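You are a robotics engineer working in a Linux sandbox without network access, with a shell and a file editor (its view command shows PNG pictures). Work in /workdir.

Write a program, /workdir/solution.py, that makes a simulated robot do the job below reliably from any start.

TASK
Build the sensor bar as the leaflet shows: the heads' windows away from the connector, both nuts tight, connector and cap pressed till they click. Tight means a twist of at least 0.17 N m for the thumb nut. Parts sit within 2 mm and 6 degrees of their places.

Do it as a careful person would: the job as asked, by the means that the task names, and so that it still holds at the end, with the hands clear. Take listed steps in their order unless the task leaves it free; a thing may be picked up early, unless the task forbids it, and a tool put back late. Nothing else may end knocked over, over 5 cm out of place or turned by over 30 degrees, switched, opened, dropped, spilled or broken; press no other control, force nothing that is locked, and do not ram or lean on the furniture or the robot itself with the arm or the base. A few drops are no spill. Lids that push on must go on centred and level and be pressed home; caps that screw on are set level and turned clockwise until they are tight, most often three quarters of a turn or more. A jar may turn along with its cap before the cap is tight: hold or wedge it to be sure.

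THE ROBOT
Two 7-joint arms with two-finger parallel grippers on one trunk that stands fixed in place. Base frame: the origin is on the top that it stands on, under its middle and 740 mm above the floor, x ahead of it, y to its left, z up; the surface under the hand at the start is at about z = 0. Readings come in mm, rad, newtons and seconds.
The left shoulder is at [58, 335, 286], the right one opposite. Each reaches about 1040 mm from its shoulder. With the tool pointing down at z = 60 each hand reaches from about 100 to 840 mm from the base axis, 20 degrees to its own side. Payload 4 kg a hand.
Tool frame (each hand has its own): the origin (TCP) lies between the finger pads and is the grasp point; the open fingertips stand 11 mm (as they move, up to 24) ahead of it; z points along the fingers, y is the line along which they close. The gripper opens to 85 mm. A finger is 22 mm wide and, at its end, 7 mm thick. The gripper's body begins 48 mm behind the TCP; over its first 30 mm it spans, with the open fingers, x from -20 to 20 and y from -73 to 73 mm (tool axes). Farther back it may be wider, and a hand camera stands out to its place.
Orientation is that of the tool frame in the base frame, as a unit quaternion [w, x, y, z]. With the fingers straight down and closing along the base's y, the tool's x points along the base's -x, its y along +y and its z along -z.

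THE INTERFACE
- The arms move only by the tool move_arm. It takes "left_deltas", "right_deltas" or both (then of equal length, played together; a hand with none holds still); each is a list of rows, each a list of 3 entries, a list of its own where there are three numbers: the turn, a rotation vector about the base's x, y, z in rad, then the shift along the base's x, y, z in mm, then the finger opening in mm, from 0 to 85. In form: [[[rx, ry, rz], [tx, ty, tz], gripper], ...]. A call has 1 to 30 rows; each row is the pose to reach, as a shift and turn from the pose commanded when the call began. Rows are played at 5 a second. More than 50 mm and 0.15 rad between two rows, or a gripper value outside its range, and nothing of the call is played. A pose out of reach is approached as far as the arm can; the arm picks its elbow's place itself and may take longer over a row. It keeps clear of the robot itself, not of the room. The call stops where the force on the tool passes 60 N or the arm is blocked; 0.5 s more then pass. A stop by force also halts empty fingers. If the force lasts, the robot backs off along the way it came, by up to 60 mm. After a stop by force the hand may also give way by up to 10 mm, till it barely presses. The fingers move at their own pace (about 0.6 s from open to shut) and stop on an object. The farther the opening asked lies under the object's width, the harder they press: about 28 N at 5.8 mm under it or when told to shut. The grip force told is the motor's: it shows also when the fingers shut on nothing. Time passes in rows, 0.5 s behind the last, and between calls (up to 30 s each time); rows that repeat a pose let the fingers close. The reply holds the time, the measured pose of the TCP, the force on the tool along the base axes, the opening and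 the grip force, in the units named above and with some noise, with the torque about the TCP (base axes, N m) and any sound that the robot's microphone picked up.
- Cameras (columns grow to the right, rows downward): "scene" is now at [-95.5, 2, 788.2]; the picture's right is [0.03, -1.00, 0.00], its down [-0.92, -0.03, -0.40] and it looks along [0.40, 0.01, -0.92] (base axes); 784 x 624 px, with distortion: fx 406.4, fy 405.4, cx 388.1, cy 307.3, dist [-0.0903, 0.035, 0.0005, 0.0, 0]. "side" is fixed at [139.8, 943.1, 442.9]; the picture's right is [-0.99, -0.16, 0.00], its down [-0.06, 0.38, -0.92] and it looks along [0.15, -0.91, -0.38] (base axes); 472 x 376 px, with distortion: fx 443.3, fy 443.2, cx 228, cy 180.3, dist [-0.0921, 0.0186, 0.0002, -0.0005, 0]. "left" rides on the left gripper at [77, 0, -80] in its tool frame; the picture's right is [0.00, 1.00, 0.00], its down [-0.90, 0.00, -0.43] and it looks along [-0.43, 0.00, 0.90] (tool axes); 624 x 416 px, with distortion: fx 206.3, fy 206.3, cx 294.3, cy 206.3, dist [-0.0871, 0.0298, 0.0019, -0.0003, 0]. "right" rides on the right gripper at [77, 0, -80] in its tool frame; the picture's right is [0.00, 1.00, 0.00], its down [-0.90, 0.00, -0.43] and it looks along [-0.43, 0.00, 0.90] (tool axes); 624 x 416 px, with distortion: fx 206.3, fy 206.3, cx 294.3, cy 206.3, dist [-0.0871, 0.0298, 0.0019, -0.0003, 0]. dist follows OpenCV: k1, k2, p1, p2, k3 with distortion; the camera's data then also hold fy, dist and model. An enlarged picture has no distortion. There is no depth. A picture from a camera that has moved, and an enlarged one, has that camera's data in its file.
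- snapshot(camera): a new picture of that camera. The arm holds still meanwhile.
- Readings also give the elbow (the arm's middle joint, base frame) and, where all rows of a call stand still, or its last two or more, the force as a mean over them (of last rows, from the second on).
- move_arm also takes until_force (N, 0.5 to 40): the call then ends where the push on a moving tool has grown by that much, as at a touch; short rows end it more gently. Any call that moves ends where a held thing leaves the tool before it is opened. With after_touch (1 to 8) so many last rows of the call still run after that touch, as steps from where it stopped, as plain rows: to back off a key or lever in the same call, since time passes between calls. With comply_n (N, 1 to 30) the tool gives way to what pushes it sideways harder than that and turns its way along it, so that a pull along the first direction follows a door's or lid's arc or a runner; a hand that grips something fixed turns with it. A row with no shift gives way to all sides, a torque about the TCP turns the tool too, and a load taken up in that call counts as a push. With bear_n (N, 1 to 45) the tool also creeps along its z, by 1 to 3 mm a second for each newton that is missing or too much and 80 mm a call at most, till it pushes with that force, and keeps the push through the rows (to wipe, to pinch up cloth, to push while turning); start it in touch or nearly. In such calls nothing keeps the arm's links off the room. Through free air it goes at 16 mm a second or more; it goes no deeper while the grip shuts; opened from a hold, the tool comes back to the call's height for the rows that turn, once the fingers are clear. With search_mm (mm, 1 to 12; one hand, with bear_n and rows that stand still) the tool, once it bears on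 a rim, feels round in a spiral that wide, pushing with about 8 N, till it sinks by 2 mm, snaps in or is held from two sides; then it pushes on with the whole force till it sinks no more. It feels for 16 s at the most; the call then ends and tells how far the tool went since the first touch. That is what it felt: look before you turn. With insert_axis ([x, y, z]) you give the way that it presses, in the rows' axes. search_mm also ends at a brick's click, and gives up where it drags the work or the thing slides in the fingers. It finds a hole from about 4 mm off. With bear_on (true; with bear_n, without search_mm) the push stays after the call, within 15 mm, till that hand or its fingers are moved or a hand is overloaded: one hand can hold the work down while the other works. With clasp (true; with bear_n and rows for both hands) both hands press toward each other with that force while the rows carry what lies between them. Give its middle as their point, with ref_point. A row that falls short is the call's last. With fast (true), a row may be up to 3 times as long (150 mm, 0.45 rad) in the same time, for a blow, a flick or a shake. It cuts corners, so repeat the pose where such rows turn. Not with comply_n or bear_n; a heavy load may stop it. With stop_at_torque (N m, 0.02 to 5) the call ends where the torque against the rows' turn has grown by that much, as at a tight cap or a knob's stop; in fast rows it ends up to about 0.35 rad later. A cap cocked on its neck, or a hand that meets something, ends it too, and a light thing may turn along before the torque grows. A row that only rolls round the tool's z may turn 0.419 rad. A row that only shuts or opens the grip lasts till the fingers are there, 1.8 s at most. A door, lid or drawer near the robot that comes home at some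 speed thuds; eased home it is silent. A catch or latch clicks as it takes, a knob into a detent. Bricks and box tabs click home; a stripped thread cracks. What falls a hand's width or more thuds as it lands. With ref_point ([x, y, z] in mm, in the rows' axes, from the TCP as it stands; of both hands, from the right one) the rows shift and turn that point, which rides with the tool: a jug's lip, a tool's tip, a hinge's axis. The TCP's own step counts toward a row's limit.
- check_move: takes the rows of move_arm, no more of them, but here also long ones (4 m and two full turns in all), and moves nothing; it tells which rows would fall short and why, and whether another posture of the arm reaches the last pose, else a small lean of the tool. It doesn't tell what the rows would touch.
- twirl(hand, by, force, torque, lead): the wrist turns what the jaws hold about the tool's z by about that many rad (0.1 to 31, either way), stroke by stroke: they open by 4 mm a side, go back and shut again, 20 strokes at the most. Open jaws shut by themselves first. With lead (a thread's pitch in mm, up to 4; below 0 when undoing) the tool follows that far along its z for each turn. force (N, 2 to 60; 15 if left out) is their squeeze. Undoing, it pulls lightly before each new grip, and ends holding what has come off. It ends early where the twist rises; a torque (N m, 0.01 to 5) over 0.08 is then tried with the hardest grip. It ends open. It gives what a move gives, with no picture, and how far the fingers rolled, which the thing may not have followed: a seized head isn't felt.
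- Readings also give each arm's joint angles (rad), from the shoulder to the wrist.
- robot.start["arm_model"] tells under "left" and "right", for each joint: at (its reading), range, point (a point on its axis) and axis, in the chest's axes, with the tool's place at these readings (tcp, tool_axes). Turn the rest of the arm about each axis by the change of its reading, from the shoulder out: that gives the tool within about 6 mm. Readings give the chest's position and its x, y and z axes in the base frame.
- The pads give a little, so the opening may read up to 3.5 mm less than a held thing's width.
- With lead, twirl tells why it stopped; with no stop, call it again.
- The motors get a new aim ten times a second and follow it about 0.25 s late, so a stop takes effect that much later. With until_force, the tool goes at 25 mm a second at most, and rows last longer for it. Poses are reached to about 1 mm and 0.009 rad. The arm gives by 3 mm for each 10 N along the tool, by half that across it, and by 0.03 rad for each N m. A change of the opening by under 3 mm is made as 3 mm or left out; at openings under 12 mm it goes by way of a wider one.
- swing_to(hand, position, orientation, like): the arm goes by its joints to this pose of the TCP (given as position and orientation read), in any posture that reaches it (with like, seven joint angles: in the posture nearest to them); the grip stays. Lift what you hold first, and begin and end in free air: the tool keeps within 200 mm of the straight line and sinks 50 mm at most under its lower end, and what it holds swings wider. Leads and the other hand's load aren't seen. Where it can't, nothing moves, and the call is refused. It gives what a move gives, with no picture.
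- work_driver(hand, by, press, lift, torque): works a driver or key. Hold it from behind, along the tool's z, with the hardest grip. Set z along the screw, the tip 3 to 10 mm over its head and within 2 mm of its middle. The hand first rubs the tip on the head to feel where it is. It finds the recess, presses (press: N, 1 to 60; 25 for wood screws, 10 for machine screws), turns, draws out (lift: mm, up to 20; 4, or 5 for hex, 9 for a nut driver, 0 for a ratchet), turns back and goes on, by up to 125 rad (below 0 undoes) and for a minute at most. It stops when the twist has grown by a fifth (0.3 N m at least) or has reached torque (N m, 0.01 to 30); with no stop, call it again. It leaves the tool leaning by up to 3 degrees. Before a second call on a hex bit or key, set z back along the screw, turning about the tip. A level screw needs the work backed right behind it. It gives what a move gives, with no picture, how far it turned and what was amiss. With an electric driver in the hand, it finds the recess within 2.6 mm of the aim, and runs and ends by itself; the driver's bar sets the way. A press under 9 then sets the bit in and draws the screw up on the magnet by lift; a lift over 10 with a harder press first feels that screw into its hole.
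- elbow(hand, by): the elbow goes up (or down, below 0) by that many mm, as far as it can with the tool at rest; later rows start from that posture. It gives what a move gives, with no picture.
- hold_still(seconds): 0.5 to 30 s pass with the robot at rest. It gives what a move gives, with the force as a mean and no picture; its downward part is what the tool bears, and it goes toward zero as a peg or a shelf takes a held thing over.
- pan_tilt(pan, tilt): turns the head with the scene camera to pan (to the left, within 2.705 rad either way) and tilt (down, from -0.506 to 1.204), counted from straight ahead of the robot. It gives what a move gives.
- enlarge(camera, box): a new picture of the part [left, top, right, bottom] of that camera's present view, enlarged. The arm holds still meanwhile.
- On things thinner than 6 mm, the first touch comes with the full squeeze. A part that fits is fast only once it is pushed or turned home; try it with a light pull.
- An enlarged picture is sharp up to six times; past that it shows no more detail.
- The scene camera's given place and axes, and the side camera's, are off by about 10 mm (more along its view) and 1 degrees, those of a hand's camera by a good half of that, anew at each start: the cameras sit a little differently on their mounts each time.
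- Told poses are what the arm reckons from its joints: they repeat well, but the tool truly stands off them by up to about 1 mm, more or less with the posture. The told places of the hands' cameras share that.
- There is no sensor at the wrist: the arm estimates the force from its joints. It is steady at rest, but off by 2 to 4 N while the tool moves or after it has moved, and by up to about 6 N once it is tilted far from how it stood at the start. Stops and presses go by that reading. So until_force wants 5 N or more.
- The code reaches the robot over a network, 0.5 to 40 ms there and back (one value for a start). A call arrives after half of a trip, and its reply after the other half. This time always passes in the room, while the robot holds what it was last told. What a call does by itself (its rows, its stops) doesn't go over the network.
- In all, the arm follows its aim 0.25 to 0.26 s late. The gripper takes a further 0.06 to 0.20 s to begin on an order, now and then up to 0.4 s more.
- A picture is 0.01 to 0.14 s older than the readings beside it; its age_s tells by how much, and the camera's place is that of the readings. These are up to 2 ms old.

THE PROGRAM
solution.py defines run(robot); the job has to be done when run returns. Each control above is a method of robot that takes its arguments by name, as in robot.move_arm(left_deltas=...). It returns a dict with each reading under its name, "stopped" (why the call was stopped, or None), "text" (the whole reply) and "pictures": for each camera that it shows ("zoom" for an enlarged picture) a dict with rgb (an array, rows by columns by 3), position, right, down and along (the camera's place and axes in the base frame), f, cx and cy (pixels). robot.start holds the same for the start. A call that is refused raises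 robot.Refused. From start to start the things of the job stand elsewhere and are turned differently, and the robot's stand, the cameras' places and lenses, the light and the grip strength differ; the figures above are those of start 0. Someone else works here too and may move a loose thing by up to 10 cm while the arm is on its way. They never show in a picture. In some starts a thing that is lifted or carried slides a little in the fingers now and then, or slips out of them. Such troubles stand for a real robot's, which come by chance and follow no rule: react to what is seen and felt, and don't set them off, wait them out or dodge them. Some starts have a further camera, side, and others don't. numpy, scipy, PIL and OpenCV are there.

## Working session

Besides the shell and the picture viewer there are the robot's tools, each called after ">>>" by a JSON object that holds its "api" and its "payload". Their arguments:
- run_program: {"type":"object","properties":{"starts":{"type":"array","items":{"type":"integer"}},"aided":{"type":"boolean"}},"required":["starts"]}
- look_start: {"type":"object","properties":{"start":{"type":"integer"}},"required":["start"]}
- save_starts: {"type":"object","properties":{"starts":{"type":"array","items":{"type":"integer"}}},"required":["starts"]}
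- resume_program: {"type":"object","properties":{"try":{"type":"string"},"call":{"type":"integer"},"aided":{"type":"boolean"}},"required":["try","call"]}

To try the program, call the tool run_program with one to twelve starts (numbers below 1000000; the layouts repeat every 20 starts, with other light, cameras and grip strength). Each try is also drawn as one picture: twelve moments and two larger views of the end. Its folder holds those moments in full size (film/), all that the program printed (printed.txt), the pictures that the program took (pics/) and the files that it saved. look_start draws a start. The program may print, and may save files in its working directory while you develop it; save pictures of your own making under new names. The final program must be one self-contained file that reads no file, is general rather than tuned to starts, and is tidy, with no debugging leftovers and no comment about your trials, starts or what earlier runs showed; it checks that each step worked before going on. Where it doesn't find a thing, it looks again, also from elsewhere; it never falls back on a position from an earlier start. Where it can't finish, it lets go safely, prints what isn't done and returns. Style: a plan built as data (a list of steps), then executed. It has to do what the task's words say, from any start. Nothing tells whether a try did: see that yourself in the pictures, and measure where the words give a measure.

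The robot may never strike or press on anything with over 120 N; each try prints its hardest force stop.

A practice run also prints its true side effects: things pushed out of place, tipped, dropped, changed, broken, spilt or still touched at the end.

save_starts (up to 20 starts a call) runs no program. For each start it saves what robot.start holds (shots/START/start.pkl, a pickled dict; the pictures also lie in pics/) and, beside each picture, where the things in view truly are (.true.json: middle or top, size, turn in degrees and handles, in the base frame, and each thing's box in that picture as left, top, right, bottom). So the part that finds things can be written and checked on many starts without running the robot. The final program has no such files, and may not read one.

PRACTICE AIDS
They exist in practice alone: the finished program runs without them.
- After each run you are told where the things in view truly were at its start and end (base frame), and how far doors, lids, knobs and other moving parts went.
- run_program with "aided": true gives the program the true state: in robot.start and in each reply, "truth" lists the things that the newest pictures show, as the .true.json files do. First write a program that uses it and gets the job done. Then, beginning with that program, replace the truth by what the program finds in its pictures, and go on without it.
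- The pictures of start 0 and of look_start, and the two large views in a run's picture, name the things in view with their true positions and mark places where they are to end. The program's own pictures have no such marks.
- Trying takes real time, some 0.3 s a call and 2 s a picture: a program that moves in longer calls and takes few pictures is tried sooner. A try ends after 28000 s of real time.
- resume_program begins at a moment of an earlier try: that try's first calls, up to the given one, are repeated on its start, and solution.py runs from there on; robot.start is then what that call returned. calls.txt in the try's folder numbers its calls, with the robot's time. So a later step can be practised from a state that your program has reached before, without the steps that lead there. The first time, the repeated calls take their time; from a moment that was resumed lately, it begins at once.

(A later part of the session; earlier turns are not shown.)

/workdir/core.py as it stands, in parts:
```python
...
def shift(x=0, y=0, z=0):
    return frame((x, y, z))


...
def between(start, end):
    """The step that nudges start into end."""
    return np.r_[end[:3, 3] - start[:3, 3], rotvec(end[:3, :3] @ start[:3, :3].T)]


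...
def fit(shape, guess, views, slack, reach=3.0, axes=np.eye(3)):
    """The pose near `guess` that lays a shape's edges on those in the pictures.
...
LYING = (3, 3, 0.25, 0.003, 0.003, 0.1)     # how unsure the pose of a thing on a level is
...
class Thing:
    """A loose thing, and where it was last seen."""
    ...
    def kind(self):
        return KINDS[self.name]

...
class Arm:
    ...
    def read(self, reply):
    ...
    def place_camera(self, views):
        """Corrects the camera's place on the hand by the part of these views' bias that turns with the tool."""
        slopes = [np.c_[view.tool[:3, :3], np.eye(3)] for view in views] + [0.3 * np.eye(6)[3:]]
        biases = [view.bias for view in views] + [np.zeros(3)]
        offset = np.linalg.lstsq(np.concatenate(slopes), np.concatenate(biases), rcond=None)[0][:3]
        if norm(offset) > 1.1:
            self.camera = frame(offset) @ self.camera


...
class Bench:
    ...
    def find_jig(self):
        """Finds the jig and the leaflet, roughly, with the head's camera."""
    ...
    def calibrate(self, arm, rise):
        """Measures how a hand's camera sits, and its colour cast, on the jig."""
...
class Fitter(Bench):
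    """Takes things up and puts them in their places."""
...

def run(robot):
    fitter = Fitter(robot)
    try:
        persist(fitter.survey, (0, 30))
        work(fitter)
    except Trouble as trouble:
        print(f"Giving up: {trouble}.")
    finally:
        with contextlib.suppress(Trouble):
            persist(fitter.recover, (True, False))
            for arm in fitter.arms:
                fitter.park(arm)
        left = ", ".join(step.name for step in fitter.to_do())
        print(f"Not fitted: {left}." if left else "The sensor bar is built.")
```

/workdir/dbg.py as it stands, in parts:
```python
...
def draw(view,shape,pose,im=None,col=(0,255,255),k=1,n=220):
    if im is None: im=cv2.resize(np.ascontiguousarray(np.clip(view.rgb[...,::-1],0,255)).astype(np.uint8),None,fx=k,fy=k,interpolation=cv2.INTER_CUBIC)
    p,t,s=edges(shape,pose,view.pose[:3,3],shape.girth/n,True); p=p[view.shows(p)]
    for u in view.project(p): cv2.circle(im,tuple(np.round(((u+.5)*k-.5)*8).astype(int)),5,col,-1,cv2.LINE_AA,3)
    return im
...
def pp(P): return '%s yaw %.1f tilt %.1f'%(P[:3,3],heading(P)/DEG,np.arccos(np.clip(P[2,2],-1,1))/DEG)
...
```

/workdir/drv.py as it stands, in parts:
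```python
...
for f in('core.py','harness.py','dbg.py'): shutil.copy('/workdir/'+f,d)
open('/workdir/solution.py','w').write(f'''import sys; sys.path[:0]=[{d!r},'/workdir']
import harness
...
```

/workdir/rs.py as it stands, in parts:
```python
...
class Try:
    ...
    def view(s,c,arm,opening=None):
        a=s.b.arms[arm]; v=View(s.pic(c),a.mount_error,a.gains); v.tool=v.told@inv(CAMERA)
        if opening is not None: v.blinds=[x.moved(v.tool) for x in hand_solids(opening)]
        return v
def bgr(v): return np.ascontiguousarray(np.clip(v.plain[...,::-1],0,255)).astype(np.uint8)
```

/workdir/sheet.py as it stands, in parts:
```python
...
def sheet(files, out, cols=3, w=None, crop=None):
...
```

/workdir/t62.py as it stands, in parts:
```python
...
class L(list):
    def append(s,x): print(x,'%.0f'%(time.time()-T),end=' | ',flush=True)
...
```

>>> {"api": "run_program", "payload": {"starts": [915,904,908,906,901,910,912,916,918,919]}}

```text
start 915: the program ran to its end; ended at 1455 s after 696 calls; force stops 0; side effects: none; picture: runs/057_start915/film.png
truly, at the start (base frame, mm): circuit board middle [252.0, 395.0, 17.0], turned -102.0 degrees; light baffle middle [473.0, 485.0, 12.0], turned -174.0 degrees; cover plate middle [174.0, 417.0, 16.0], turned -102.0 degrees; sensor head middle [215.0, -102.0, 24.0], turned -83.0 degrees; red lens middle [160.0, -24.0, 8.0], turned -161.0 degrees; sensor head middle [221.0, -152.0, 24.0], turned -83.0 degrees; green lens middle [369.0, 34.0, 8.0], turned 80.0 degrees; sensor head middle [227.0, -201.0, 24.0], turned -83.0 degrees; yellow lens middle [452.0, -275.0, 8.0], turned -112.0 degrees; sensor head middle [232.0, -251.0, 24.0], turned -83.0 degrees; purple lens middle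 [228.0, 117.0, 8.0], turned 123.0 degrees; thumb nut middle [372.0, -330.0, 7.0], turned 124.0 degrees; thumb nut middle [252.0, 24.0, 7.0], turned -22.0 degrees; round connector middle [265.0, -353.0, 10.0], turned 124.0 degrees; connector cap middle [441.0, -42.0, 7.0], turned 175.0 degrees; bar base middle [315.0, 150.0, 34.0], turned -90.0 degrees
truly, at the end (base frame, mm): circuit board middle [315.0, 150.0, 24.0], turned -90.0 degrees; light baffle middle [315.0, 165.0, 33.0], turned 90.0 degrees; cover plate middle [315.0, 165.0, 49.0], turned -90.0 degrees; sensor head middle [315.0, 144.0, 31.0], turned -90.0 degrees; red lens middle [315.0, 220.0, 48.0], turned -124.0 degrees; sensor head middle [315.0, 107.0, 31.0], turned -90.0 degrees; green lens middle [315.0, 184.0, 48.0], turned 135.0 degrees; sensor head middle [315.0, 216.0, 31.0], turned -90.0 degrees; yellow lens middle [315.0, 148.0, 48.0], turned -166.0 degrees; sensor head middle [315.0, 180.0, 31.0], turned -90.0 degrees; purple lens middle [315.0, 111.0, 48.0], turned 88.0 degrees; thumb nut middle [315.0, 247.0, 60.0], turned -130.0 degrees; thumb nut middle [315.0, 83.0, 60.0], turned -139.0 degrees; round connector middle [315.0, 55.0, 26.0], turned 38.0 degrees; connector cap middle [315.0, 55.0, 37.0], turned 172.0 degrees
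The sensor bar is built.

start 904: the program ran to its end; ended at 1396 s after 660 calls; force stops 0; side effects: none; picture: runs/057_start904/film.png
truly, at the start (base frame, mm): circuit board middle [214.0, 480.0, 17.0], turned -102.0 degrees; light baffle middle [470.0, 552.0, 12.0], turned -148.0 degrees; cover plate middle [137.0, 502.0, 16.0], turned -102.0 degrees; sensor head middle [251.0, 57.0, 24.0], turned -93.0 degrees; red lens middle [474.0, -15.0, 8.0], turned -35.0 degrees; sensor head middle [249.0, 7.0, 24.0], turned -93.0 degrees; green lens middle [239.0, -224.0, 8.0], turned -74.0 degrees; sensor head middle [247.0, -43.0, 24.0], turned -93.0 degrees; yellow lens middle [462.0, 31.0, 8.0], turned 115.0 degrees; sensor head middle [245.0, -93.0, 24.0], turned -93.0 degrees; purple lens middle [383.0, -230.0, 8.0], turned -142.0 degrees; thumb nut middle [192.0, 258.0, 7.0], turned -125.0 degrees; thumb nut middle [368.0, 208.0, 7.0], turned -58.0 degrees; round connector middle [462.0, 179.0, 10.0], turned -147.0 degrees; connector cap middle [161.0, -147.0, 7.0], turned -162.0 degrees; small parts rack middle [308.0, -21.0, 10.0], turned -93.0 degrees
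truly, at the end (base frame, mm): circuit board middle [315.0, 250.0, 24.0], turned -90.0 degrees; light baffle middle [315.0, 265.0, 33.0], turned -90.0 degrees; cover plate middle [315.0, 265.0, 49.0], turned -90.0 degrees; sensor head middle [315.0, 279.0, 31.0], turned -90.0 degrees; red lens middle [315.0, 319.0, 48.0], turned -117.0 degrees; sensor head middle [315.0, 206.0, 31.0], turned -90.0 degrees; green lens middle [315.0, 282.0, 48.0], turned -67.0 degrees; sensor head middle [315.0, 242.0, 31.0], turned -90.0 degrees; yellow lens middle [315.0, 246.0, 48.0], turned -35.0 degrees; sensor head middle [315.0, 314.0, 31.0], turned -90.0 degrees; purple lens middle [315.0, 210.0, 48.0], turned -176.0 degrees; thumb nut middle [315.0, 183.0, 60.0], turned 117.0 degrees; thumb nut middle [315.0, 347.0, 60.0], turned -4.0 degrees; round connector middle [315.0, 155.0, 26.0], turned -179.0 degrees; connector cap middle [315.0, 155.0, 37.0], turned 118.0 degrees; plate rest middle [176.0, 493.0, 6.0], turned -102.0 degrees
Trouble with the yellow lens: the yellow lens isn't where it was.
Trouble with the nut: the fingers have met something on their way to the nut.
The sensor bar is built.

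start 908: the program ran to its end; ended at 1558 s after 733 calls; force stops 0; side effects: none; picture: runs/057_start908/film.png
truly, at the start (base frame, mm): circuit board middle [294.0, 276.0, 17.0], turned -111.0 degrees; light baffle middle [463.0, 169.0, 12.0], turned 154.0 degrees; cover plate middle [220.0, 309.0, 16.0], turned -111.0 degrees; sensor head middle [250.0, -314.0, 24.0], turned -88.0 degrees; red lens middle [222.0, -232.0, 8.0], turned -137.0 degrees; sensor head middle [252.0, -364.0, 24.0], turned -88.0 degrees; green lens middle [462.0, -136.0, 8.0], turned 31.0 degrees; sensor head middle [254.0, -414.0, 24.0], turned -88.0 degrees; yellow lens middle [185.0, -471.0, 8.0], turned 24.0 degrees; sensor head middle [256.0, -464.0, 24.0], turned -88.0 degrees; purple lens middle [389.0, -182.0, 8.0], turned -67.0 degrees; thumb nut middle [167.0, -47.0, 7.0], turned 38.0 degrees; thumb nut middle [436.0, -476.0, 7.0], turned 84.0 degrees; round connector middle [188.0, -147.0, 10.0], turned 167.0 degrees; connector cap middle [442.0, -356.0, 7.0], turned 75.0 degrees; leaflet middle [622.0, -149.0, 133.0], turned -99.0 degrees
truly, at the end (base frame, mm): circuit board middle [315.0, -50.0, 24.0], turned -90.0 degrees; light baffle middle [315.0, -35.0, 33.0], turned 90.0 degrees; cover plate middle [315.0, -35.0, 49.0], turned 90.0 degrees; sensor head middle [315.0, -57.0, 31.0], turned -90.0 degrees; red lens middle [315.0, 19.0, 48.0], turned 165.0 degrees; sensor head middle [315.0, 15.0, 31.0], turned -90.0 degrees; green lens middle [315.0, -17.0, 48.0], turned 154.0 degrees; sensor head middle [315.0, -21.0, 31.0], turned -90.0 degrees; yellow lens middle [315.0, -53.0, 48.0], turned -40.0 degrees; sensor head middle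 [315.0, -93.0, 31.0], turned -90.0 degrees; purple lens middle [315.0, -89.0, 48.0], turned -38.0 degrees; thumb nut middle [315.0, 47.0, 60.0], turned 115.0 degrees; thumb nut middle [315.0, -117.0, 60.0], turned 41.0 degrees; round connector middle [315.0, -145.0, 26.0], turned -123.0 degrees; connector cap middle [315.0, -145.0, 37.0], turned 138.0 degrees
Trouble with the connector: the connector isn't where it was.
Trouble with the yellow lens: the yellow lens has slipped out of the fingers.
The sensor bar is built.

start 906: the program ran to its end; ended at 1331 s after 607 calls; force stops 0; side effects: none; picture: runs/057_start906/film.png
truly, at the start (base frame, mm): circuit board middle [353.0, 322.0, 17.0], turned -84.0 degrees; light baffle middle [161.0, 200.0, 12.0], turned 77.0 degrees; cover plate middle [273.0, 318.0, 16.0], turned -84.0 degrees; sensor head middle [254.0, -202.0, 24.0], turned -87.0 degrees; red lens middle [451.0, -16.0, 8.0], turned -169.0 degrees; sensor head middle [257.0, -252.0, 24.0], turned -87.0 degrees; green lens middle [258.0, -31.0, 8.0], turned 119.0 degrees; sensor head middle [260.0, -302.0, 24.0], turned -87.0 degrees; yellow lens middle [438.0, -164.0, 8.0], turned -127.0 degrees; sensor head middle [263.0, -352.0, 24.0], turned -87.0 degrees; purple lens middle [164.0, -207.0, 8.0], turned -166.0 degrees; thumb nut middle [157.0, -71.0, 7.0], turned -71.0 degrees; thumb nut middle [240.0, -78.0, 7.0], turned -145.0 degrees; round connector middle [393.0, -36.0, 10.0], turned -55.0 degrees; connector cap middle [361.0, -419.0, 7.0], turned 121.0 degrees; bar base middle [315.0, 50.0, 34.0], turned -90.0 degrees
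truly, at the end (base frame, mm): circuit board middle [315.0, 50.0, 24.0], turned -90.0 degrees; light baffle middle [315.0, 65.0, 33.0], turned -90.0 degrees; cover plate middle [315.0, 65.0, 49.0], turned -90.0 degrees; sensor head middle [315.0, 7.0, 31.0], turned -90.0 degrees; red lens middle [315.0, 118.0, 48.0], turned 180.0 degrees; sensor head middle [315.0, 42.0, 31.0], turned -90.0 degrees; green lens middle [315.0, 83.0, 48.0], turned -160.0 degrees; sensor head middle [315.0, 78.0, 31.0], turned -90.0 degrees; yellow lens middle [315.0, 47.0, 48.0], turned 94.0 degrees; sensor head middle [316.0, 114.0, 31.0], turned -90.0 degrees; purple lens middle [315.0, 11.0, 48.0], turned 106.0 degrees; thumb nut middle [315.0, 147.0, 60.0], turned -7.0 degrees; thumb nut middle [315.0, -17.0, 60.0], turned -129.0 degrees; round connector middle [315.0, -45.0, 26.0], turned -57.0 degrees; connector cap middle [315.0, -45.0, 37.0], turned 118.0 degrees
The sensor bar is built.

start 901: the program ran to its end; ended at 1386 s after 664 calls; force stops 0; side effects: none; picture: runs/057_start901/film.png
truly, at the start (base frame, mm): circuit board middle [317.0, 358.0, 17.0], turned -110.0 degrees; light baffle middle [507.0, 415.0, 12.0], turned -166.0 degrees; cover plate middle [243.0, 389.0, 16.0], turned -110.0 degrees; sensor head middle [180.0, -170.0, 24.0], turned -98.0 degrees; red lens middle [397.0, -53.0, 8.0], turned -117.0 degrees; sensor head middle [173.0, -219.0, 24.0], turned -98.0 degrees; green lens middle [169.0, -77.0, 8.0], turned 89.0 degrees; sensor head middle [165.0, -269.0, 24.0], turned -98.0 degrees; yellow lens middle [469.0, -350.0, 8.0], turned -18.0 degrees; sensor head middle [158.0, -318.0, 24.0], turned -98.0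 degrees; purple lens middle [328.0, -436.0, 8.0], turned -130.0 degrees; thumb nut middle [213.0, 92.0, 7.0], turned -139.0 degrees; thumb nut middle [435.0, 57.0, 7.0], turned 10.0 degrees; round connector middle [415.0, -1.0, 10.0], turned -125.0 degrees; connector cap middle [447.0, -240.0, 7.0], turned -8.0 degrees; leaflet middle [598.0, -63.0, 133.0], turned -98.0 degrees
truly, at the end (base frame, mm): circuit board middle [315.0, 50.0, 24.0], turned -90.0 degrees; light baffle middle [316.0, 65.0, 33.0], turned -90.0 degrees; cover plate middle [316.0, 65.0, 49.0], turned -90.0 degrees; sensor head middle [316.0, 7.0, 31.0], turned -90.0 degrees; red lens middle [316.0, 119.0, 48.0], turned 129.0 degrees; sensor head middle [315.0, 44.0, 31.0], turned -90.0 degrees; green lens middle [316.0, 83.0, 48.0], turned 153.0 degrees; sensor head middle [316.0, 80.0, 31.0], turned -90.0 degrees; yellow lens middle [316.0, 47.0, 48.0], turned -64.0 degrees; sensor head middle [315.0, 115.0, 31.0], turned -90.0 degrees; purple lens middle [316.0, 12.0, 48.0], turned -38.0 degrees; thumb nut middle [315.0, 148.0, 60.0], turned -130.0 degrees; thumb nut middle [315.0, -16.0, 60.0], turned -13.0 degrees; round connector middle [315.0, -44.0, 26.0], turned 146.0 degrees; connector cap middle [316.0, -44.0, 37.0], turned -56.0 degrees
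Trouble with the cover: the cover has slipped out of the fingers.
The sensor bar is built.

start 910: the program ran to its end; ended at 1578 s after 696 calls; force stops 0; side effects: none; picture: runs/057_start910/film.png
truly, at the start (base frame, mm): circuit board middle [358.0, 359.0, 17.0], turned -63.0 degrees; light baffle middle [553.0, 392.0, 12.0], turned 94.0 degrees; cover plate middle [284.0, 327.0, 16.0], turned -63.0 degrees; sensor head middle [259.0, -187.0, 24.0], turned -89.0 degrees; red lens middle [319.0, -429.0, 8.0], turned 54.0 degrees; sensor head middle [260.0, -237.0, 24.0], turned -89.0 degrees; green lens middle [449.0, -328.0, 8.0], turned 150.0 degrees; sensor head middle [261.0, -287.0, 24.0], turned -89.0 degrees; yellow lens middle [446.0, -190.0, 8.0], turned -46.0 degrees; sensor head middle [262.0, -337.0, 24.0], turned -89.0 degrees; purple lens middle [431.0, -64.0, 8.0], turned 162.0 degrees; thumb nut middle [207.0, -41.0, 7.0], turned 89.0 degrees; thumb nut middle [203.0, -117.0, 7.0], turned 53.0 degrees; round connector middle [365.0, -73.0, 10.0], turned -94.0 degrees; connector cap middle [171.0, -184.0, 7.0], turned -93.0 degrees; leaflet middle [626.0, 52.0, 133.0], turned -84.0 degrees
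truly, at the end (base frame, mm): circuit board middle [315.0, 50.0, 24.0], turned -90.0 degrees; light baffle middle [315.0, 65.0, 33.0], turned 90.0 degrees; cover plate middle [315.0, 65.0, 49.0], turned -90.0 degrees; sensor head middle [315.0, 6.0, 31.0], turned -90.0 degrees; red lens middle [315.0, 118.0, 48.0], turned -2.0 degrees; sensor head middle [315.0, 42.0, 31.0], turned -90.0 degrees; green lens middle [315.0, 82.0, 48.0], turned 173.0 degrees; sensor head middle [315.0, 114.0, 31.0], turned -90.0 degrees; yellow lens middle [315.0, 46.0, 48.0], turned 120.0 degrees; sensor head middle [315.0, 78.0, 31.0], turned -90.0 degrees; purple lens middle [315.0, 10.0, 48.0], turned 175.0 degrees; thumb nut middle [315.0, -17.0, 60.0], turned -74.0 degrees; thumb nut middle [315.0, 147.0, 60.0], turned 38.0 degrees; round connector middle [315.0, -45.0, 26.0], turned -151.0 degrees; connector cap middle [315.0, -45.0, 37.0], turned 178.0 degrees
Trouble with the red lens: the fingers have missed the red lens.
Trouble with the red lens: the fingers have missed the red lens.
Trouble with the red lens: the fingers have missed the red lens.
Trouble with the yellow lens: the fingers have missed the yellow lens.
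The sensor bar is built.

start 912: the program ran to its end; ended at 1395 s after 639 calls; force stops 0; side effects: none; picture: runs/057_start912/film.png
truly, at the start (base frame, mm): circuit board middle [285.0, 425.0, 17.0], turned -75.0 degrees; light baffle middle [463.0, 507.0, 12.0], turned 131.0 degrees; cover plate middle [206.0, 409.0, 16.0], turned -75.0 degrees; sensor head middle [257.0, -50.0, 24.0], turned -93.0 degrees; red lens middle [192.0, 57.0, 8.0], turned -62.0 degrees; sensor head middle [254.0, -100.0, 24.0], turned -93.0 degrees; green lens middle [195.0, -258.0, 8.0], turned -4.0 degrees; sensor head middle [252.0, -150.0, 24.0], turned -93.0 degrees; yellow lens middle [158.0, -39.0, 8.0], turned 129.0 degrees; sensor head middle [249.0, -200.0, 24.0], turned -93.0 degrees; purple lens middle [370.0, 157.0, 8.0], turned 42.0 degrees; thumb nut middle [432.0, -324.0, 7.0], turned -142.0 degrees; thumb nut middle [257.0, 102.0, 7.0], turned 153.0 degrees; round connector middle [578.0, -139.0, 10.0], turned -31.0 degrees; connector cap middle [456.0, -99.0, 7.0], turned 172.0 degrees; leaflet middle [613.0, 165.0, 133.0], turned -90.0 degrees
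truly, at the end (base frame, mm): circuit board middle [315.0, 150.0, 24.0], turned -90.0 degrees; light baffle middle [315.0, 165.0, 33.0], turned 90.0 degrees; cover plate middle [315.0, 165.0, 49.0], turned -90.0 degrees; sensor head middle [315.0, 215.0, 31.0], turned -90.0 degrees; red lens middle [315.0, 219.0, 48.0], turned 37.0 degrees; sensor head middle [315.0, 108.0, 31.0], turned -90.0 degrees; green lens middle [315.0, 183.0, 48.0], turned 72.0 degrees; sensor head middle [315.0, 144.0, 31.0], turned -90.0 degrees; yellow lens middle [315.0, 147.0, 48.0], turned -14.0 degrees; sensor head middle [315.0, 179.0, 31.0], turned -90.0 degrees; purple lens middle [315.0, 111.0, 48.0], turned 126.0 degrees; thumb nut middle [315.0, 83.0, 60.0], turned 146.0 degrees; thumb nut middle [315.0, 247.0, 60.0], turned 32.0 degrees; round connector middle [315.0, 56.0, 26.0], turned -80.0 degrees; connector cap middle [315.0, 56.0, 37.0], turned -139.0 degrees
The sensor bar is built.

start 916: the program ran to its end; ended at 1698 s after 769 calls; force stops 0; side effects: none; picture: runs/057_start916/film.png
truly, at the start (base frame, mm): circuit board middle [203.0, 98.0, 17.0], turned -120.0 degrees; light baffle middle [485.0, 222.0, 12.0], turned -101.0 degrees; cover plate middle [137.0, 143.0, 16.0], turned -120.0 degrees; sensor head middle [270.0, -400.0, 24.0], turned -92.0 degrees; red lens middle [238.0, -228.0, 8.0], turned -143.0 degrees; sensor head middle [268.0, -450.0, 24.0], turned -92.0 degrees; green lens middle [387.0, -85.0, 8.0], turned -33.0 degrees; sensor head middle [266.0, -500.0, 24.0], turned -92.0 degrees; yellow lens middle [205.0, -588.0, 8.0], turned -133.0 degrees; sensor head middle [265.0, -550.0, 24.0], turned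 -92.0 degrees; purple lens middle [164.0, -466.0, 8.0], turned 117.0 degrees; thumb nut middle [457.0, -537.0, 7.0], turned 10.0 degrees; thumb nut middle [262.0, -158.0, 7.0], turned 29.0 degrees; round connector middle [469.0, -373.0, 10.0], turned 2.0 degrees; connector cap middle [161.0, -542.0, 7.0], turned 92.0 degrees; leaflet middle [551.0, -120.0, 133.0], turned -102.0 degrees
truly, at the end (base frame, mm): circuit board middle [315.0, -149.0, 24.0], turned -90.0 degrees; light baffle middle [315.0, -134.0, 33.0], turned -90.0 degrees; cover plate middle [315.0, -134.0, 49.0], turned 90.0 degrees; sensor head middle [316.0, -84.0, 31.0], turned -90.0 degrees; red lens middle [316.0, -81.0, 48.0], turned -98.0 degrees; sensor head middle [315.0, -192.0, 31.0], turned -90.0 degrees; green lens middle [315.0, -116.0, 48.0], turned 100.0 degrees; sensor head middle [315.0, -120.0, 31.0], turned -90.0 degrees; yellow lens middle [315.0, -152.0, 48.0], turned 138.0 degrees; sensor head middle [315.0, -156.0, 31.0], turned -90.0 degrees; purple lens middle [315.0, -188.0, 48.0], turned 68.0 degrees; thumb nut middle [315.0, -53.0, 60.0], turned 18.0 degrees; thumb nut middle [315.0, -217.0, 60.0], turned -88.0 degrees; round connector middle [315.0, -244.0, 26.0], turned -114.0 degrees; connector cap middle [315.0, -244.0, 37.0], turned 63.0 degrees
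Trouble with the head: the head has slipped out of the fingers.
The sensor bar is built.

start 918: the program ran to its end; ended at 2109 s after 897 calls; force stops 0; side effects: none; picture: runs/057_start918/film.png
truly, at the start (base frame, mm): circuit board middle [247.0, 262.0, 17.0], turned -108.0 degrees; light baffle middle [577.0, 267.0, 12.0], turned 54.0 degrees; cover plate middle [173.0, 292.0, 16.0], turned -108.0 degrees; sensor head middle [278.0, -221.0, 24.0], turned -93.0 degrees; red lens middle [459.0, -274.0, 8.0], turned -4.0 degrees; sensor head middle [276.0, -271.0, 24.0], turned -93.0 degrees; green lens middle [175.0, 61.0, 8.0], turned 71.0 degrees; sensor head middle [274.0, -321.0, 24.0], turned -93.0 degrees; yellow lens middle [460.0, -401.0, 8.0], turned 53.0 degrees; sensor head middle [272.0, -371.0, 24.0], turned -93.0 degrees; purple lens middle [408.0, -52.0, 8.0], turned -122.0 degrees; thumb nut middle [279.0, -485.0, 7.0], turned -124.0 degrees; thumb nut middle [241.0, -90.0, 7.0], turned 168.0 degrees; round connector middle [89.0, -95.0, 10.0], turned 9.0 degrees; connector cap middle [482.0, -350.0, 7.0], turned -21.0 degrees; leaflet middle [586.0, -61.0, 133.0], turned -91.0 degrees
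truly, at the end (base frame, mm): circuit board middle [315.0, 0.0, 24.0], turned -90.0 degrees; light baffle middle [315.0, 15.0, 33.0], turned 90.0 degrees; cover plate middle [315.0, 15.0, 49.0], turned -90.0 degrees; sensor head middle [315.0, -43.0, 31.0], turned -90.0 degrees; red lens middle [315.0, 69.0, 48.0], turned 138.0 degrees; sensor head middle [315.0, 29.0, 31.0], turned -90.0 degrees; green lens middle [315.0, 33.0, 48.0], turned 56.0 degrees; sensor head middle [315.0, -7.0, 31.0], turned -90.0 degrees; yellow lens middle [315.0, -3.0, 48.0], turned -110.0 degrees; sensor head middle [315.0, 65.0, 31.0], turned -90.0 degrees; purple lens middle [315.0, -39.0, 48.0], turned -91.0 degrees; thumb nut middle [315.0, 97.0, 60.0], turned -98.0 degrees; thumb nut middle [315.0, -67.0, 60.0], turned 43.0 degrees; round connector middle [315.0, -95.0, 26.0], turned 145.0 degrees; connector cap middle [315.0, -95.0, 37.0], turned 60.0 degrees
Trouble with the head: the head has slipped out of the fingers.
Trouble with the connector: the connector isn't where it was.
Trouble with the nut: the nut has slipped out of the fingers.
The sensor bar is built.

start 919: the program ran to its end; ended at 1513 s after 704 calls; force stops 0; side effects: none; picture: runs/057_start919/film.png
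truly, at the start (base frame, mm): circuit board middle [341.0, 329.0, 17.0], turned -77.0 degrees; light baffle middle [482.0, 440.0, 12.0], turned 69.0 degrees; cover plate middle [262.0, 316.0, 16.0], turned -77.0 degrees; sensor head middle [203.0, -174.0, 24.0], turned -103.0 degrees; red lens middle [224.0, -427.0, 8.0], turned 134.0 degrees; sensor head middle [192.0, -223.0, 24.0], turned -103.0 degrees; green lens middle [261.0, 5.0, 8.0], turned -144.0 degrees; sensor head middle [181.0, -272.0, 24.0], turned -103.0 degrees; yellow lens middle [467.0, -195.0, 8.0], turned -117.0 degrees; sensor head middle [170.0, -321.0, 24.0], turned -103.0 degrees; purple lens middle [218.0, 44.0, 8.0], turned 105.0 degrees; thumb nut middle [461.0, -147.0, 7.0], turned -121.0 degrees; thumb nut middle [265.0, -427.0, 7.0], turned -96.0 degrees; round connector middle [341.0, -457.0, 10.0], turned -76.0 degrees; connector cap middle [229.0, -87.0, 7.0], turned 84.0 degrees; leaflet middle [622.0, 6.0, 133.0], turned -85.0 degrees
truly, at the end (base frame, mm): circuit board middle [315.0, 50.0, 24.0], turned -90.0 degrees; light baffle middle [315.0, 65.0, 33.0], turned 90.0 degrees; cover plate middle [315.0, 65.0, 49.0], turned -90.0 degrees; sensor head middle [315.0, 7.0, 31.0], turned -90.0 degrees; red lens middle [315.0, 118.0, 48.0], turned -97.0 degrees; sensor head middle [315.0, 43.0, 31.0], turned -90.0 degrees; green lens middle [315.0, 82.0, 48.0], turned -64.0 degrees; sensor head middle [315.0, 79.0, 31.0], turned -90.0 degrees; yellow lens middle [315.0, 46.0, 48.0], turned -109.0 degrees; sensor head middle [316.0, 115.0, 31.0], turned -90.0 degrees; purple lens middle [315.0, 10.0, 48.0], turned 55.0 degrees; thumb nut middle [315.0, -17.0, 60.0],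 turned -110.0 degrees; thumb nut middle [315.0, 147.0, 60.0], turned 35.0 degrees; round connector middle [315.0, -45.0, 26.0], turned -52.0 degrees; connector cap middle [315.0, -45.0, 37.0], turned -56.0 degrees
Trouble with the yellow lens: the yellow lens has slipped out of the fingers.
The sensor bar is built.
```

```bash
cd /workdir; grep -c OK /tmp/f3.txt; grep BAD /tmp/f3.txt | cut -c1-260; tail -2 /tmp/f3.txt | cut -c1-200; cat > t71.py <<'E'
from rs import *
T=Try('057_start910'); b=T.b; ims=[]
for a in b.arms: print(np.round(between(np.eye(4),a.mount_error),3), pp(a.bar))
calls=[l.split() for l in open(T.d+'/calls.txt')]
for c in T.f:
    if 280<c<440:
        v=T.view(c,0)
        if v.tool[2,3]<100: print(c,calls[c-1][1],np.round(v.tool[:3,3],1), np.round(v.tool[:3,2],2),''.join(x[3][0] for x in calls[c:c+8]))
E
export OMP_NUM_THREADS=1 OPENBLAS_NUM_THREADS=1; python3 t71.py
```

```text
118
0 BAD 443s nut bar [110.  78.  12.] base [393. -44.] level 0 axis [ 0.4 -0.9  0. ] nut:r0 nut:r0 nut:r0 nut:r0 nut:r0 (the nut won't come to hand) nut:r0 nut:r0 nut:r0 nut:r0 nut:r0 (the nut won't come to hand) nut:r0 nut:r0 nut:r0 nut:r0 nut:r0 (the nut won't
56 BAD 3s connector bar [201. 194.  14.] base [ 509. -335.] level 0 axis [ 0.  0. -1.] (no hand can get at the connector) (no hand can get at the connector) (no hand can get at the connector)
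118 OK 1s connector bar [ 101. -210.   14.] base [104. -86.] level 0 axis [0. 0. 1.] conn:l0
119 OK 2s red lens bar [440. -56.  21.] base [ 257. -375.] level 12 axis [ 1.  -0.1  0. ] red :r55 red :r0
[ 3.84 -2.04 -1.87  0.01 -0.   -0.  ] [315.12  64.69   0.  ] yaw -89.9 tilt 0.0
[  0.45   1.28 -15.09  -0.01  -0.01   0.01] [315.75  66.11   0.  ] yaw -89.9 tilt 0.0
290 574.4 [315.2 -38.   72.1] [-0.    0.01 -1.  ] emmmmmmm
291 574.4 [315.3 -38.1  72.1] [-0.    0.01 -1.  ] mmmmmmmm
323 624.0 [552.2 392.   61.5] [-0.  0. -1.] mmmmmsss
336 646.4 [315.   65.8  99.7] [-0.   -0.01 -1.  ] emmmmmme
337 646.5 [315.   65.8  99.7] [-0.   -0.01 -1.  ] mmmmmmee
357 680.4 [ 319.4 -428.    67.1] [-0.  0. -1.] mmmmmsee
370 699.6 [ 319.9 -427.2   66.4] [ 0.  0. -1.] mmmmmsee
383 720.0 [ 319.8 -427.7   66.9] [ 0.  0. -1.] mmmmmsee
396 754.1 [ 320.6 -428.7   65.9] [ 0.01  0.01 -1.  ] mmmmmsss
408 771.8 [315.9 119.4  98.1] [ 0.   -0.01 -1.  ] meemmmmm
410 773.0 [315.6 118.6  90.8] [-0.    0.02 -1.  ] emmmmmmm
411 773.0 [315.6 118.7  90.8] [-0.    0.02 -1.  ] mmmmmmmm
429 810.0 [ 449.4 -329.3   66.3] [-0.  0. -1.] mmmmmsss
439 822.8 [315.1  84.   97.5] [-0.  0. -1.] meemmmmm
```

```bash
cd /workdir; python3 - <<'E'
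s=open('/workdir/core.py').read()
s=s.replace("        if norm(offset) > 1.1:","        print(self.side,len(views),offset.round(2),np.round([v.bias for v in views],1).tolist())\n        if norm(offset) > 1.1:")
s=s[:s.index('def run(robot):')]+'''
def run(robot):
    f=Fitter(robot)
    f.find_jig()
    for arm in f.arms:
        f.calibrate(arm,0)
'''
open('/workdir/solution.py','w').write(s)
E
cat > t71.py <<'E'
from rs import *
T=Try('057_start910'); b=T.b; ims=[]
for c in (357,370,383,396,429):
    v=T.view(c,1,23); t=Thing('red lens',shift(319,-429,0)) if c<400 else Thing('green lens',shift(449,-328,0))
    p=fit(t.kind.shape,t.pose,[v],LYING,4); f=fit(t.kind.shape,p.pose,[v],(4,4,4,.12,.12,.1),4)
    print(c,np.round(v.tool[:3,3],1),'plain',round(p.score,2),round(p.support,2),pp(p.pose),'free',round(f.score,2),round(f.support,2),pp(f.pose))
    ims.append(draw(v,t.kind.shape,p.pose,bgr(v),n=80))
ims.append(bgr(T.view(408,1)))
sheet(ims,'v/s.png',3)
E
export OMP_NUM_THREADS=1 OPENBLAS_NUM_THREADS=1; python3 t71.py
```

```text
357 [ 319.4 -428.    67.1] plain 0.88 1.33 [ 320.44 -428.18   -0.52] yaw -4.5 tilt 0.3 free 0.87 1.31 [ 320.49 -427.87   -0.73] yaw -5.0 tilt 1.6
370 [ 319.9 -427.2   66.4] plain 0.83 1.25 [ 320.65 -428.31   -0.59] yaw -6.1 tilt 0.2 free 0.81 1.22 [ 321.25 -427.81   -1.72] yaw 3.3 tilt 1.3
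383 [ 319.8 -427.7   66.9] plain 0.87 1.33 [ 320.71 -428.08   -0.63] yaw 1.0 tilt 0.3 free 0.86 1.31 [ 321.15 -428.1    -1.18] yaw -0.5 tilt 1.4
396 [ 320.6 -428.7   65.9] plain 0.83 1.25 [ 320.51 -428.82   -0.55] yaw -1.7 tilt 0.2 free 0.83 1.25 [ 321.2  -429.34   -1.78] yaw -13.9 tilt 1.3
429 [ 449.4 -329.3   66.3] plain 0.92 1.42 [ 450.1  -328.62   -0.28] yaw 5.3 tilt 0.2 free 0.92 1.42 [ 449.9  -328.98   -0.48] yaw 5.5 tilt 1.6
```

>>> {"api": "run_program", "payload": {"starts": [910]}}

```text
start 910: the program ran to its end; ended at 122 s after 43 calls; force stops 0; side effects: none; picture: runs/058_start910/film.png
truly, at the start (base frame, mm): circuit board middle [358.0, 359.0, 17.0], turned -63.0 degrees; light baffle middle [553.0, 392.0, 12.0], turned 94.0 degrees; cover plate middle [284.0, 327.0, 16.0], turned -63.0 degrees; sensor head middle [259.0, -187.0, 24.0], turned -89.0 degrees; red lens middle [319.0, -429.0, 8.0], turned 54.0 degrees; sensor head middle [260.0, -237.0, 24.0], turned -89.0 degrees; green lens middle [449.0, -328.0, 8.0], turned 150.0 degrees; sensor head middle [261.0, -287.0, 24.0], turned -89.0 degrees; yellow lens middle [446.0, -190.0, 8.0], turned -46.0 degrees; sensor head middle [262.0, -337.0, 24.0], turned -89.0 degrees; purple lens middle [431.0, -64.0, 8.0], turned 162.0 degrees; thumb nut middle [207.0, -41.0, 7.0], turned 89.0 degrees; thumb nut middle [203.0, -117.0, 7.0], turned 53.0 degrees; round connector middle [365.0, -73.0, 10.0], turned -94.0 degrees; connector cap middle [171.0, -184.0, 7.0], turned -93.0 degrees; leaflet middle [626.0, 52.0, 133.0], turned -84.0 degrees
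truly, at the end (base frame, mm): circuit board middle [358.0, 359.0, 17.0], turned -63.0 degrees; light baffle middle [553.0, 392.0, 12.0], turned 94.0 degrees; cover plate middle [284.0, 327.0, 16.0], turned -63.0 degrees; sensor head middle [259.0, -187.0, 24.0], turned -89.0 degrees; red lens middle [319.0, -429.0, 8.0], turned 54.0 degrees; sensor head middle [260.0, -237.0, 24.0], turned -89.0 degrees; green lens middle [449.0, -328.0, 8.0], turned 150.0 degrees; sensor head middle [261.0, -287.0, 24.0], turned -89.0 degrees; yellow lens middle [446.0, -190.0, 8.0], turned -46.0 degrees; sensor head middle [262.0, -337.0, 24.0], turned -89.0 degrees; purple lens middle [431.0, -64.0, 8.0], turned 162.0 degrees; thumb nut middle [207.0, -41.0, 7.0], turned 89.0 degrees; thumb nut middle [203.0, -117.0, 7.0], turned 53.0 degrees; round connector middle [365.0, -73.0, 10.0], turned -94.0 degrees; connector cap middle [171.0, -184.0, 7.0], turned -93.0 degrees; bar base middle [315.0, 50.0, 34.0], turned -90.0 degrees
left 6 [-0.06  0.19  0.63] [[0.1, 0.1, -0.4], [-0.1, 0.0, -0.2], [-0.0, 0.1, -0.2], [-0.3, -0.1, -0.3], [-0.1, 0.5, -0.4], [0.2, -0.3, -0.1]]
right 6 [-0.62  0.06  0.9 ] [[0.8, -0.0, -0.7], [0.1, 1.1, -1.0], [0.8, 0.1, -0.5], [0.4, 0.2, -1.0], [0.9, 0.4, -0.6], [0.6, -0.2, -0.5]]
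```

View /workdir/v/s.png

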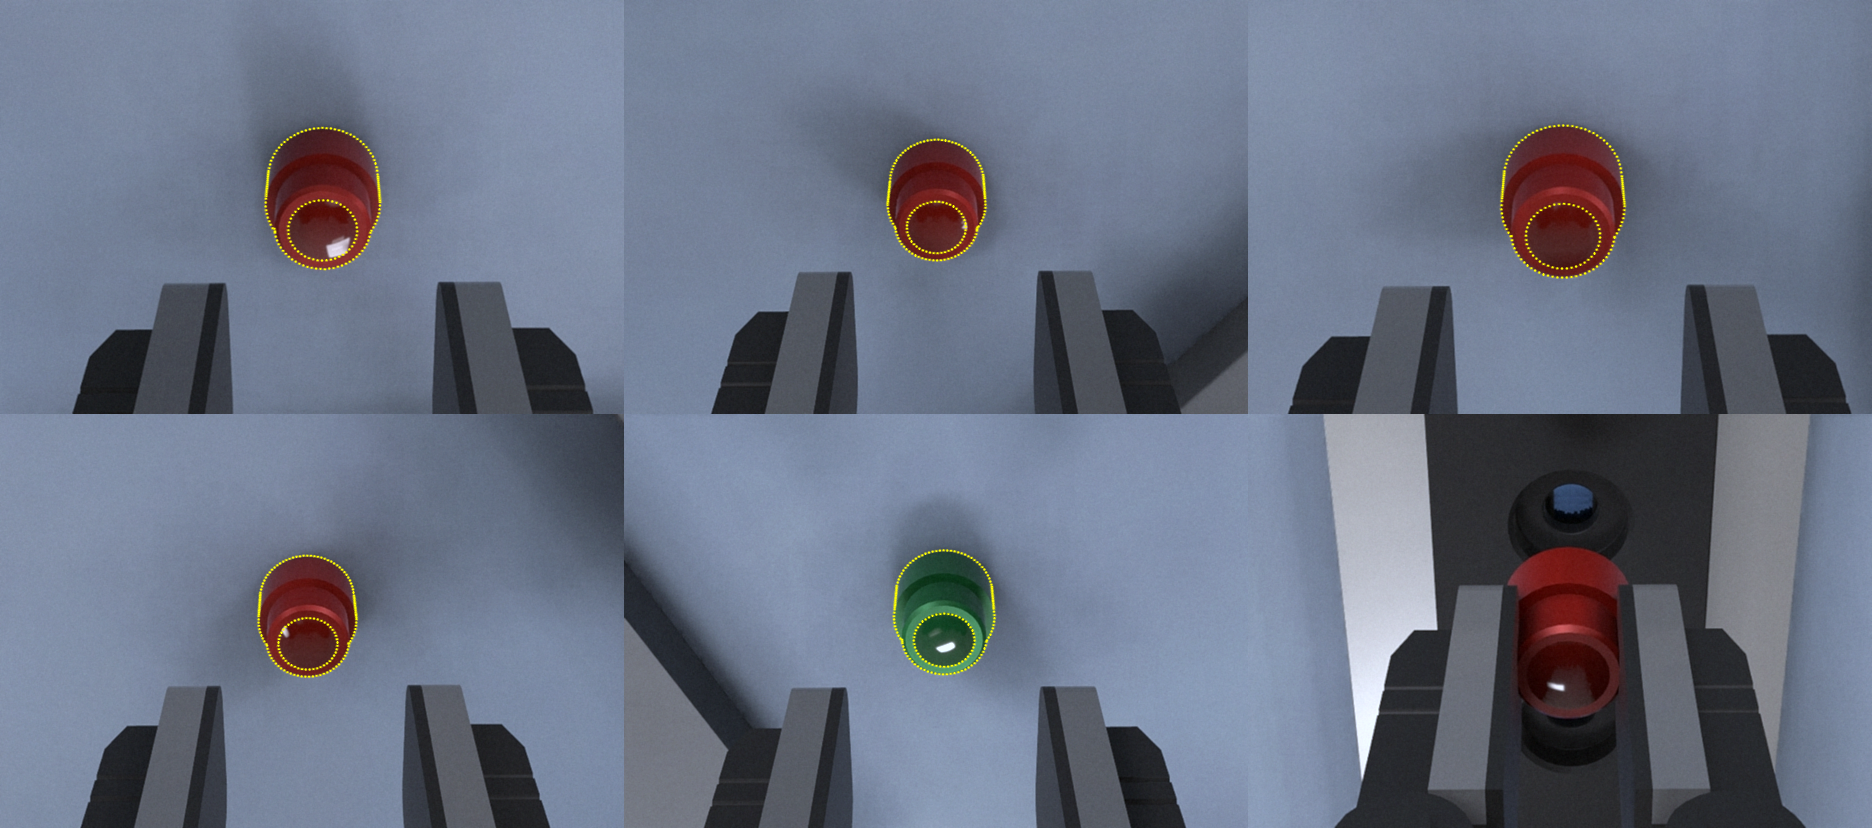

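```bash
cd /workdir; cat > solution.py <<'E'
def run(robot):
    print([l for l in robot.start["text"].split("\n") if l.startswith("right")][:7])
E
d=$(ls -d runs/057*910); awk '{print $1,$2,$4}' $d/calls.txt | sed -n '354,364p' | tr '\n' ';'
```

```text
354 676.7 swing_to;355 676.7 enlarge;356 680.3 move_arm;357 680.4 enlarge;358 681.9 move_arm;359 683.8 move_arm;360 684.9 move_arm;361 686.0 move_arm;362 690.7 move_arm;363 691.9 swing_to;364 691.9 enlarge;
```

>>> {"api": "resume_program", "payload": {"try": "057_start910", "call": 360}}

```text
start 910: the program ran to its end; ended at 685 s after 0 calls; force stops 0; side effects: sb red is still touched; picture: runs/059_start910/film.png
truly, at the start (base frame, mm): circuit board middle [358.0, 359.0, 17.0], turned -63.0 degrees; light baffle middle [553.0, 392.0, 12.0], turned 94.0 degrees; cover plate middle [284.0, 327.0, 16.0], turned -63.0 degrees; sensor head middle [259.0, -187.0, 24.0], turned -89.0 degrees; red lens middle [319.0, -429.0, 8.0], turned 54.0 degrees; sensor head middle [260.0, -237.0, 24.0], turned -89.0 degrees; green lens middle [449.0, -328.0, 8.0], turned 150.0 degrees; sensor head middle [261.0, -287.0, 24.0], turned -89.0 degrees; yellow lens middle [446.0, -190.0, 8.0], turned -46.0 degrees; sensor head middle [262.0, -337.0, 24.0], turned -89.0 degrees; purple lens middle [431.0, -64.0, 8.0], turned 162.0 degrees; thumb nut middle [207.0, -41.0, 7.0], turned 89.0 degrees; thumb nut middle [203.0, -117.0, 7.0], turned 53.0 degrees; round connector middle [365.0, -73.0, 10.0], turned -94.0 degrees; connector cap middle [171.0, -184.0, 7.0], turned -93.0 degrees; leaflet middle [626.0, 52.0, 133.0], turned -84.0 degrees
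truly, at the end (base frame, mm): circuit board middle [316.0, 50.0, 24.0], turned -90.0 degrees; light baffle middle [316.0, 65.0, 33.0], turned 90.0 degrees; cover plate middle [284.0, 327.0, 16.0], turned -63.0 degrees; sensor head middle [316.0, 7.0, 31.0], turned -90.0 degrees; red lens middle [319.0, -429.0, 8.0], turned 54.0 degrees; sensor head middle [316.0, 43.0, 31.0], turned -90.0 degrees; green lens middle [449.0, -328.0, 8.0], turned 150.0 degrees; sensor head middle [316.0, 115.0, 31.0], turned -90.0 degrees; yellow lens middle [446.0, -190.0, 8.0], turned -46.0 degrees; sensor head middle [316.0, 79.0, 31.0], turned -90.0 degrees; purple lens middle [431.0, -64.0, 8.0], turned 162.0 degrees; thumb nut middle [207.0, -41.0, 7.0], turned 89.0 degrees; thumb nut middle [203.0, -117.0, 7.0], turned 53.0 degrees; round connector middle [315.0, -45.0, 26.0], turned -151.0 degrees; connector cap middle [171.0, -184.0, 7.0], turned -93.0 degrees; small parts rack middle [320.0, -261.0, 10.0], turned -89.0 degrees
['right_position: [320.1, -428.3, 31.4]', 'right_orientation: [0.003, -0.596, 0.803, 0.004]', 'right_force: [-2.7, -1.8, -0.1]', 'right_mean force: [-2.68, -1.94, 0.01]', 'right_moment: [0.26, -0.37, 0.04]', 'right_opening: 16.0', 'right_grasp_force: 27.4']
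```

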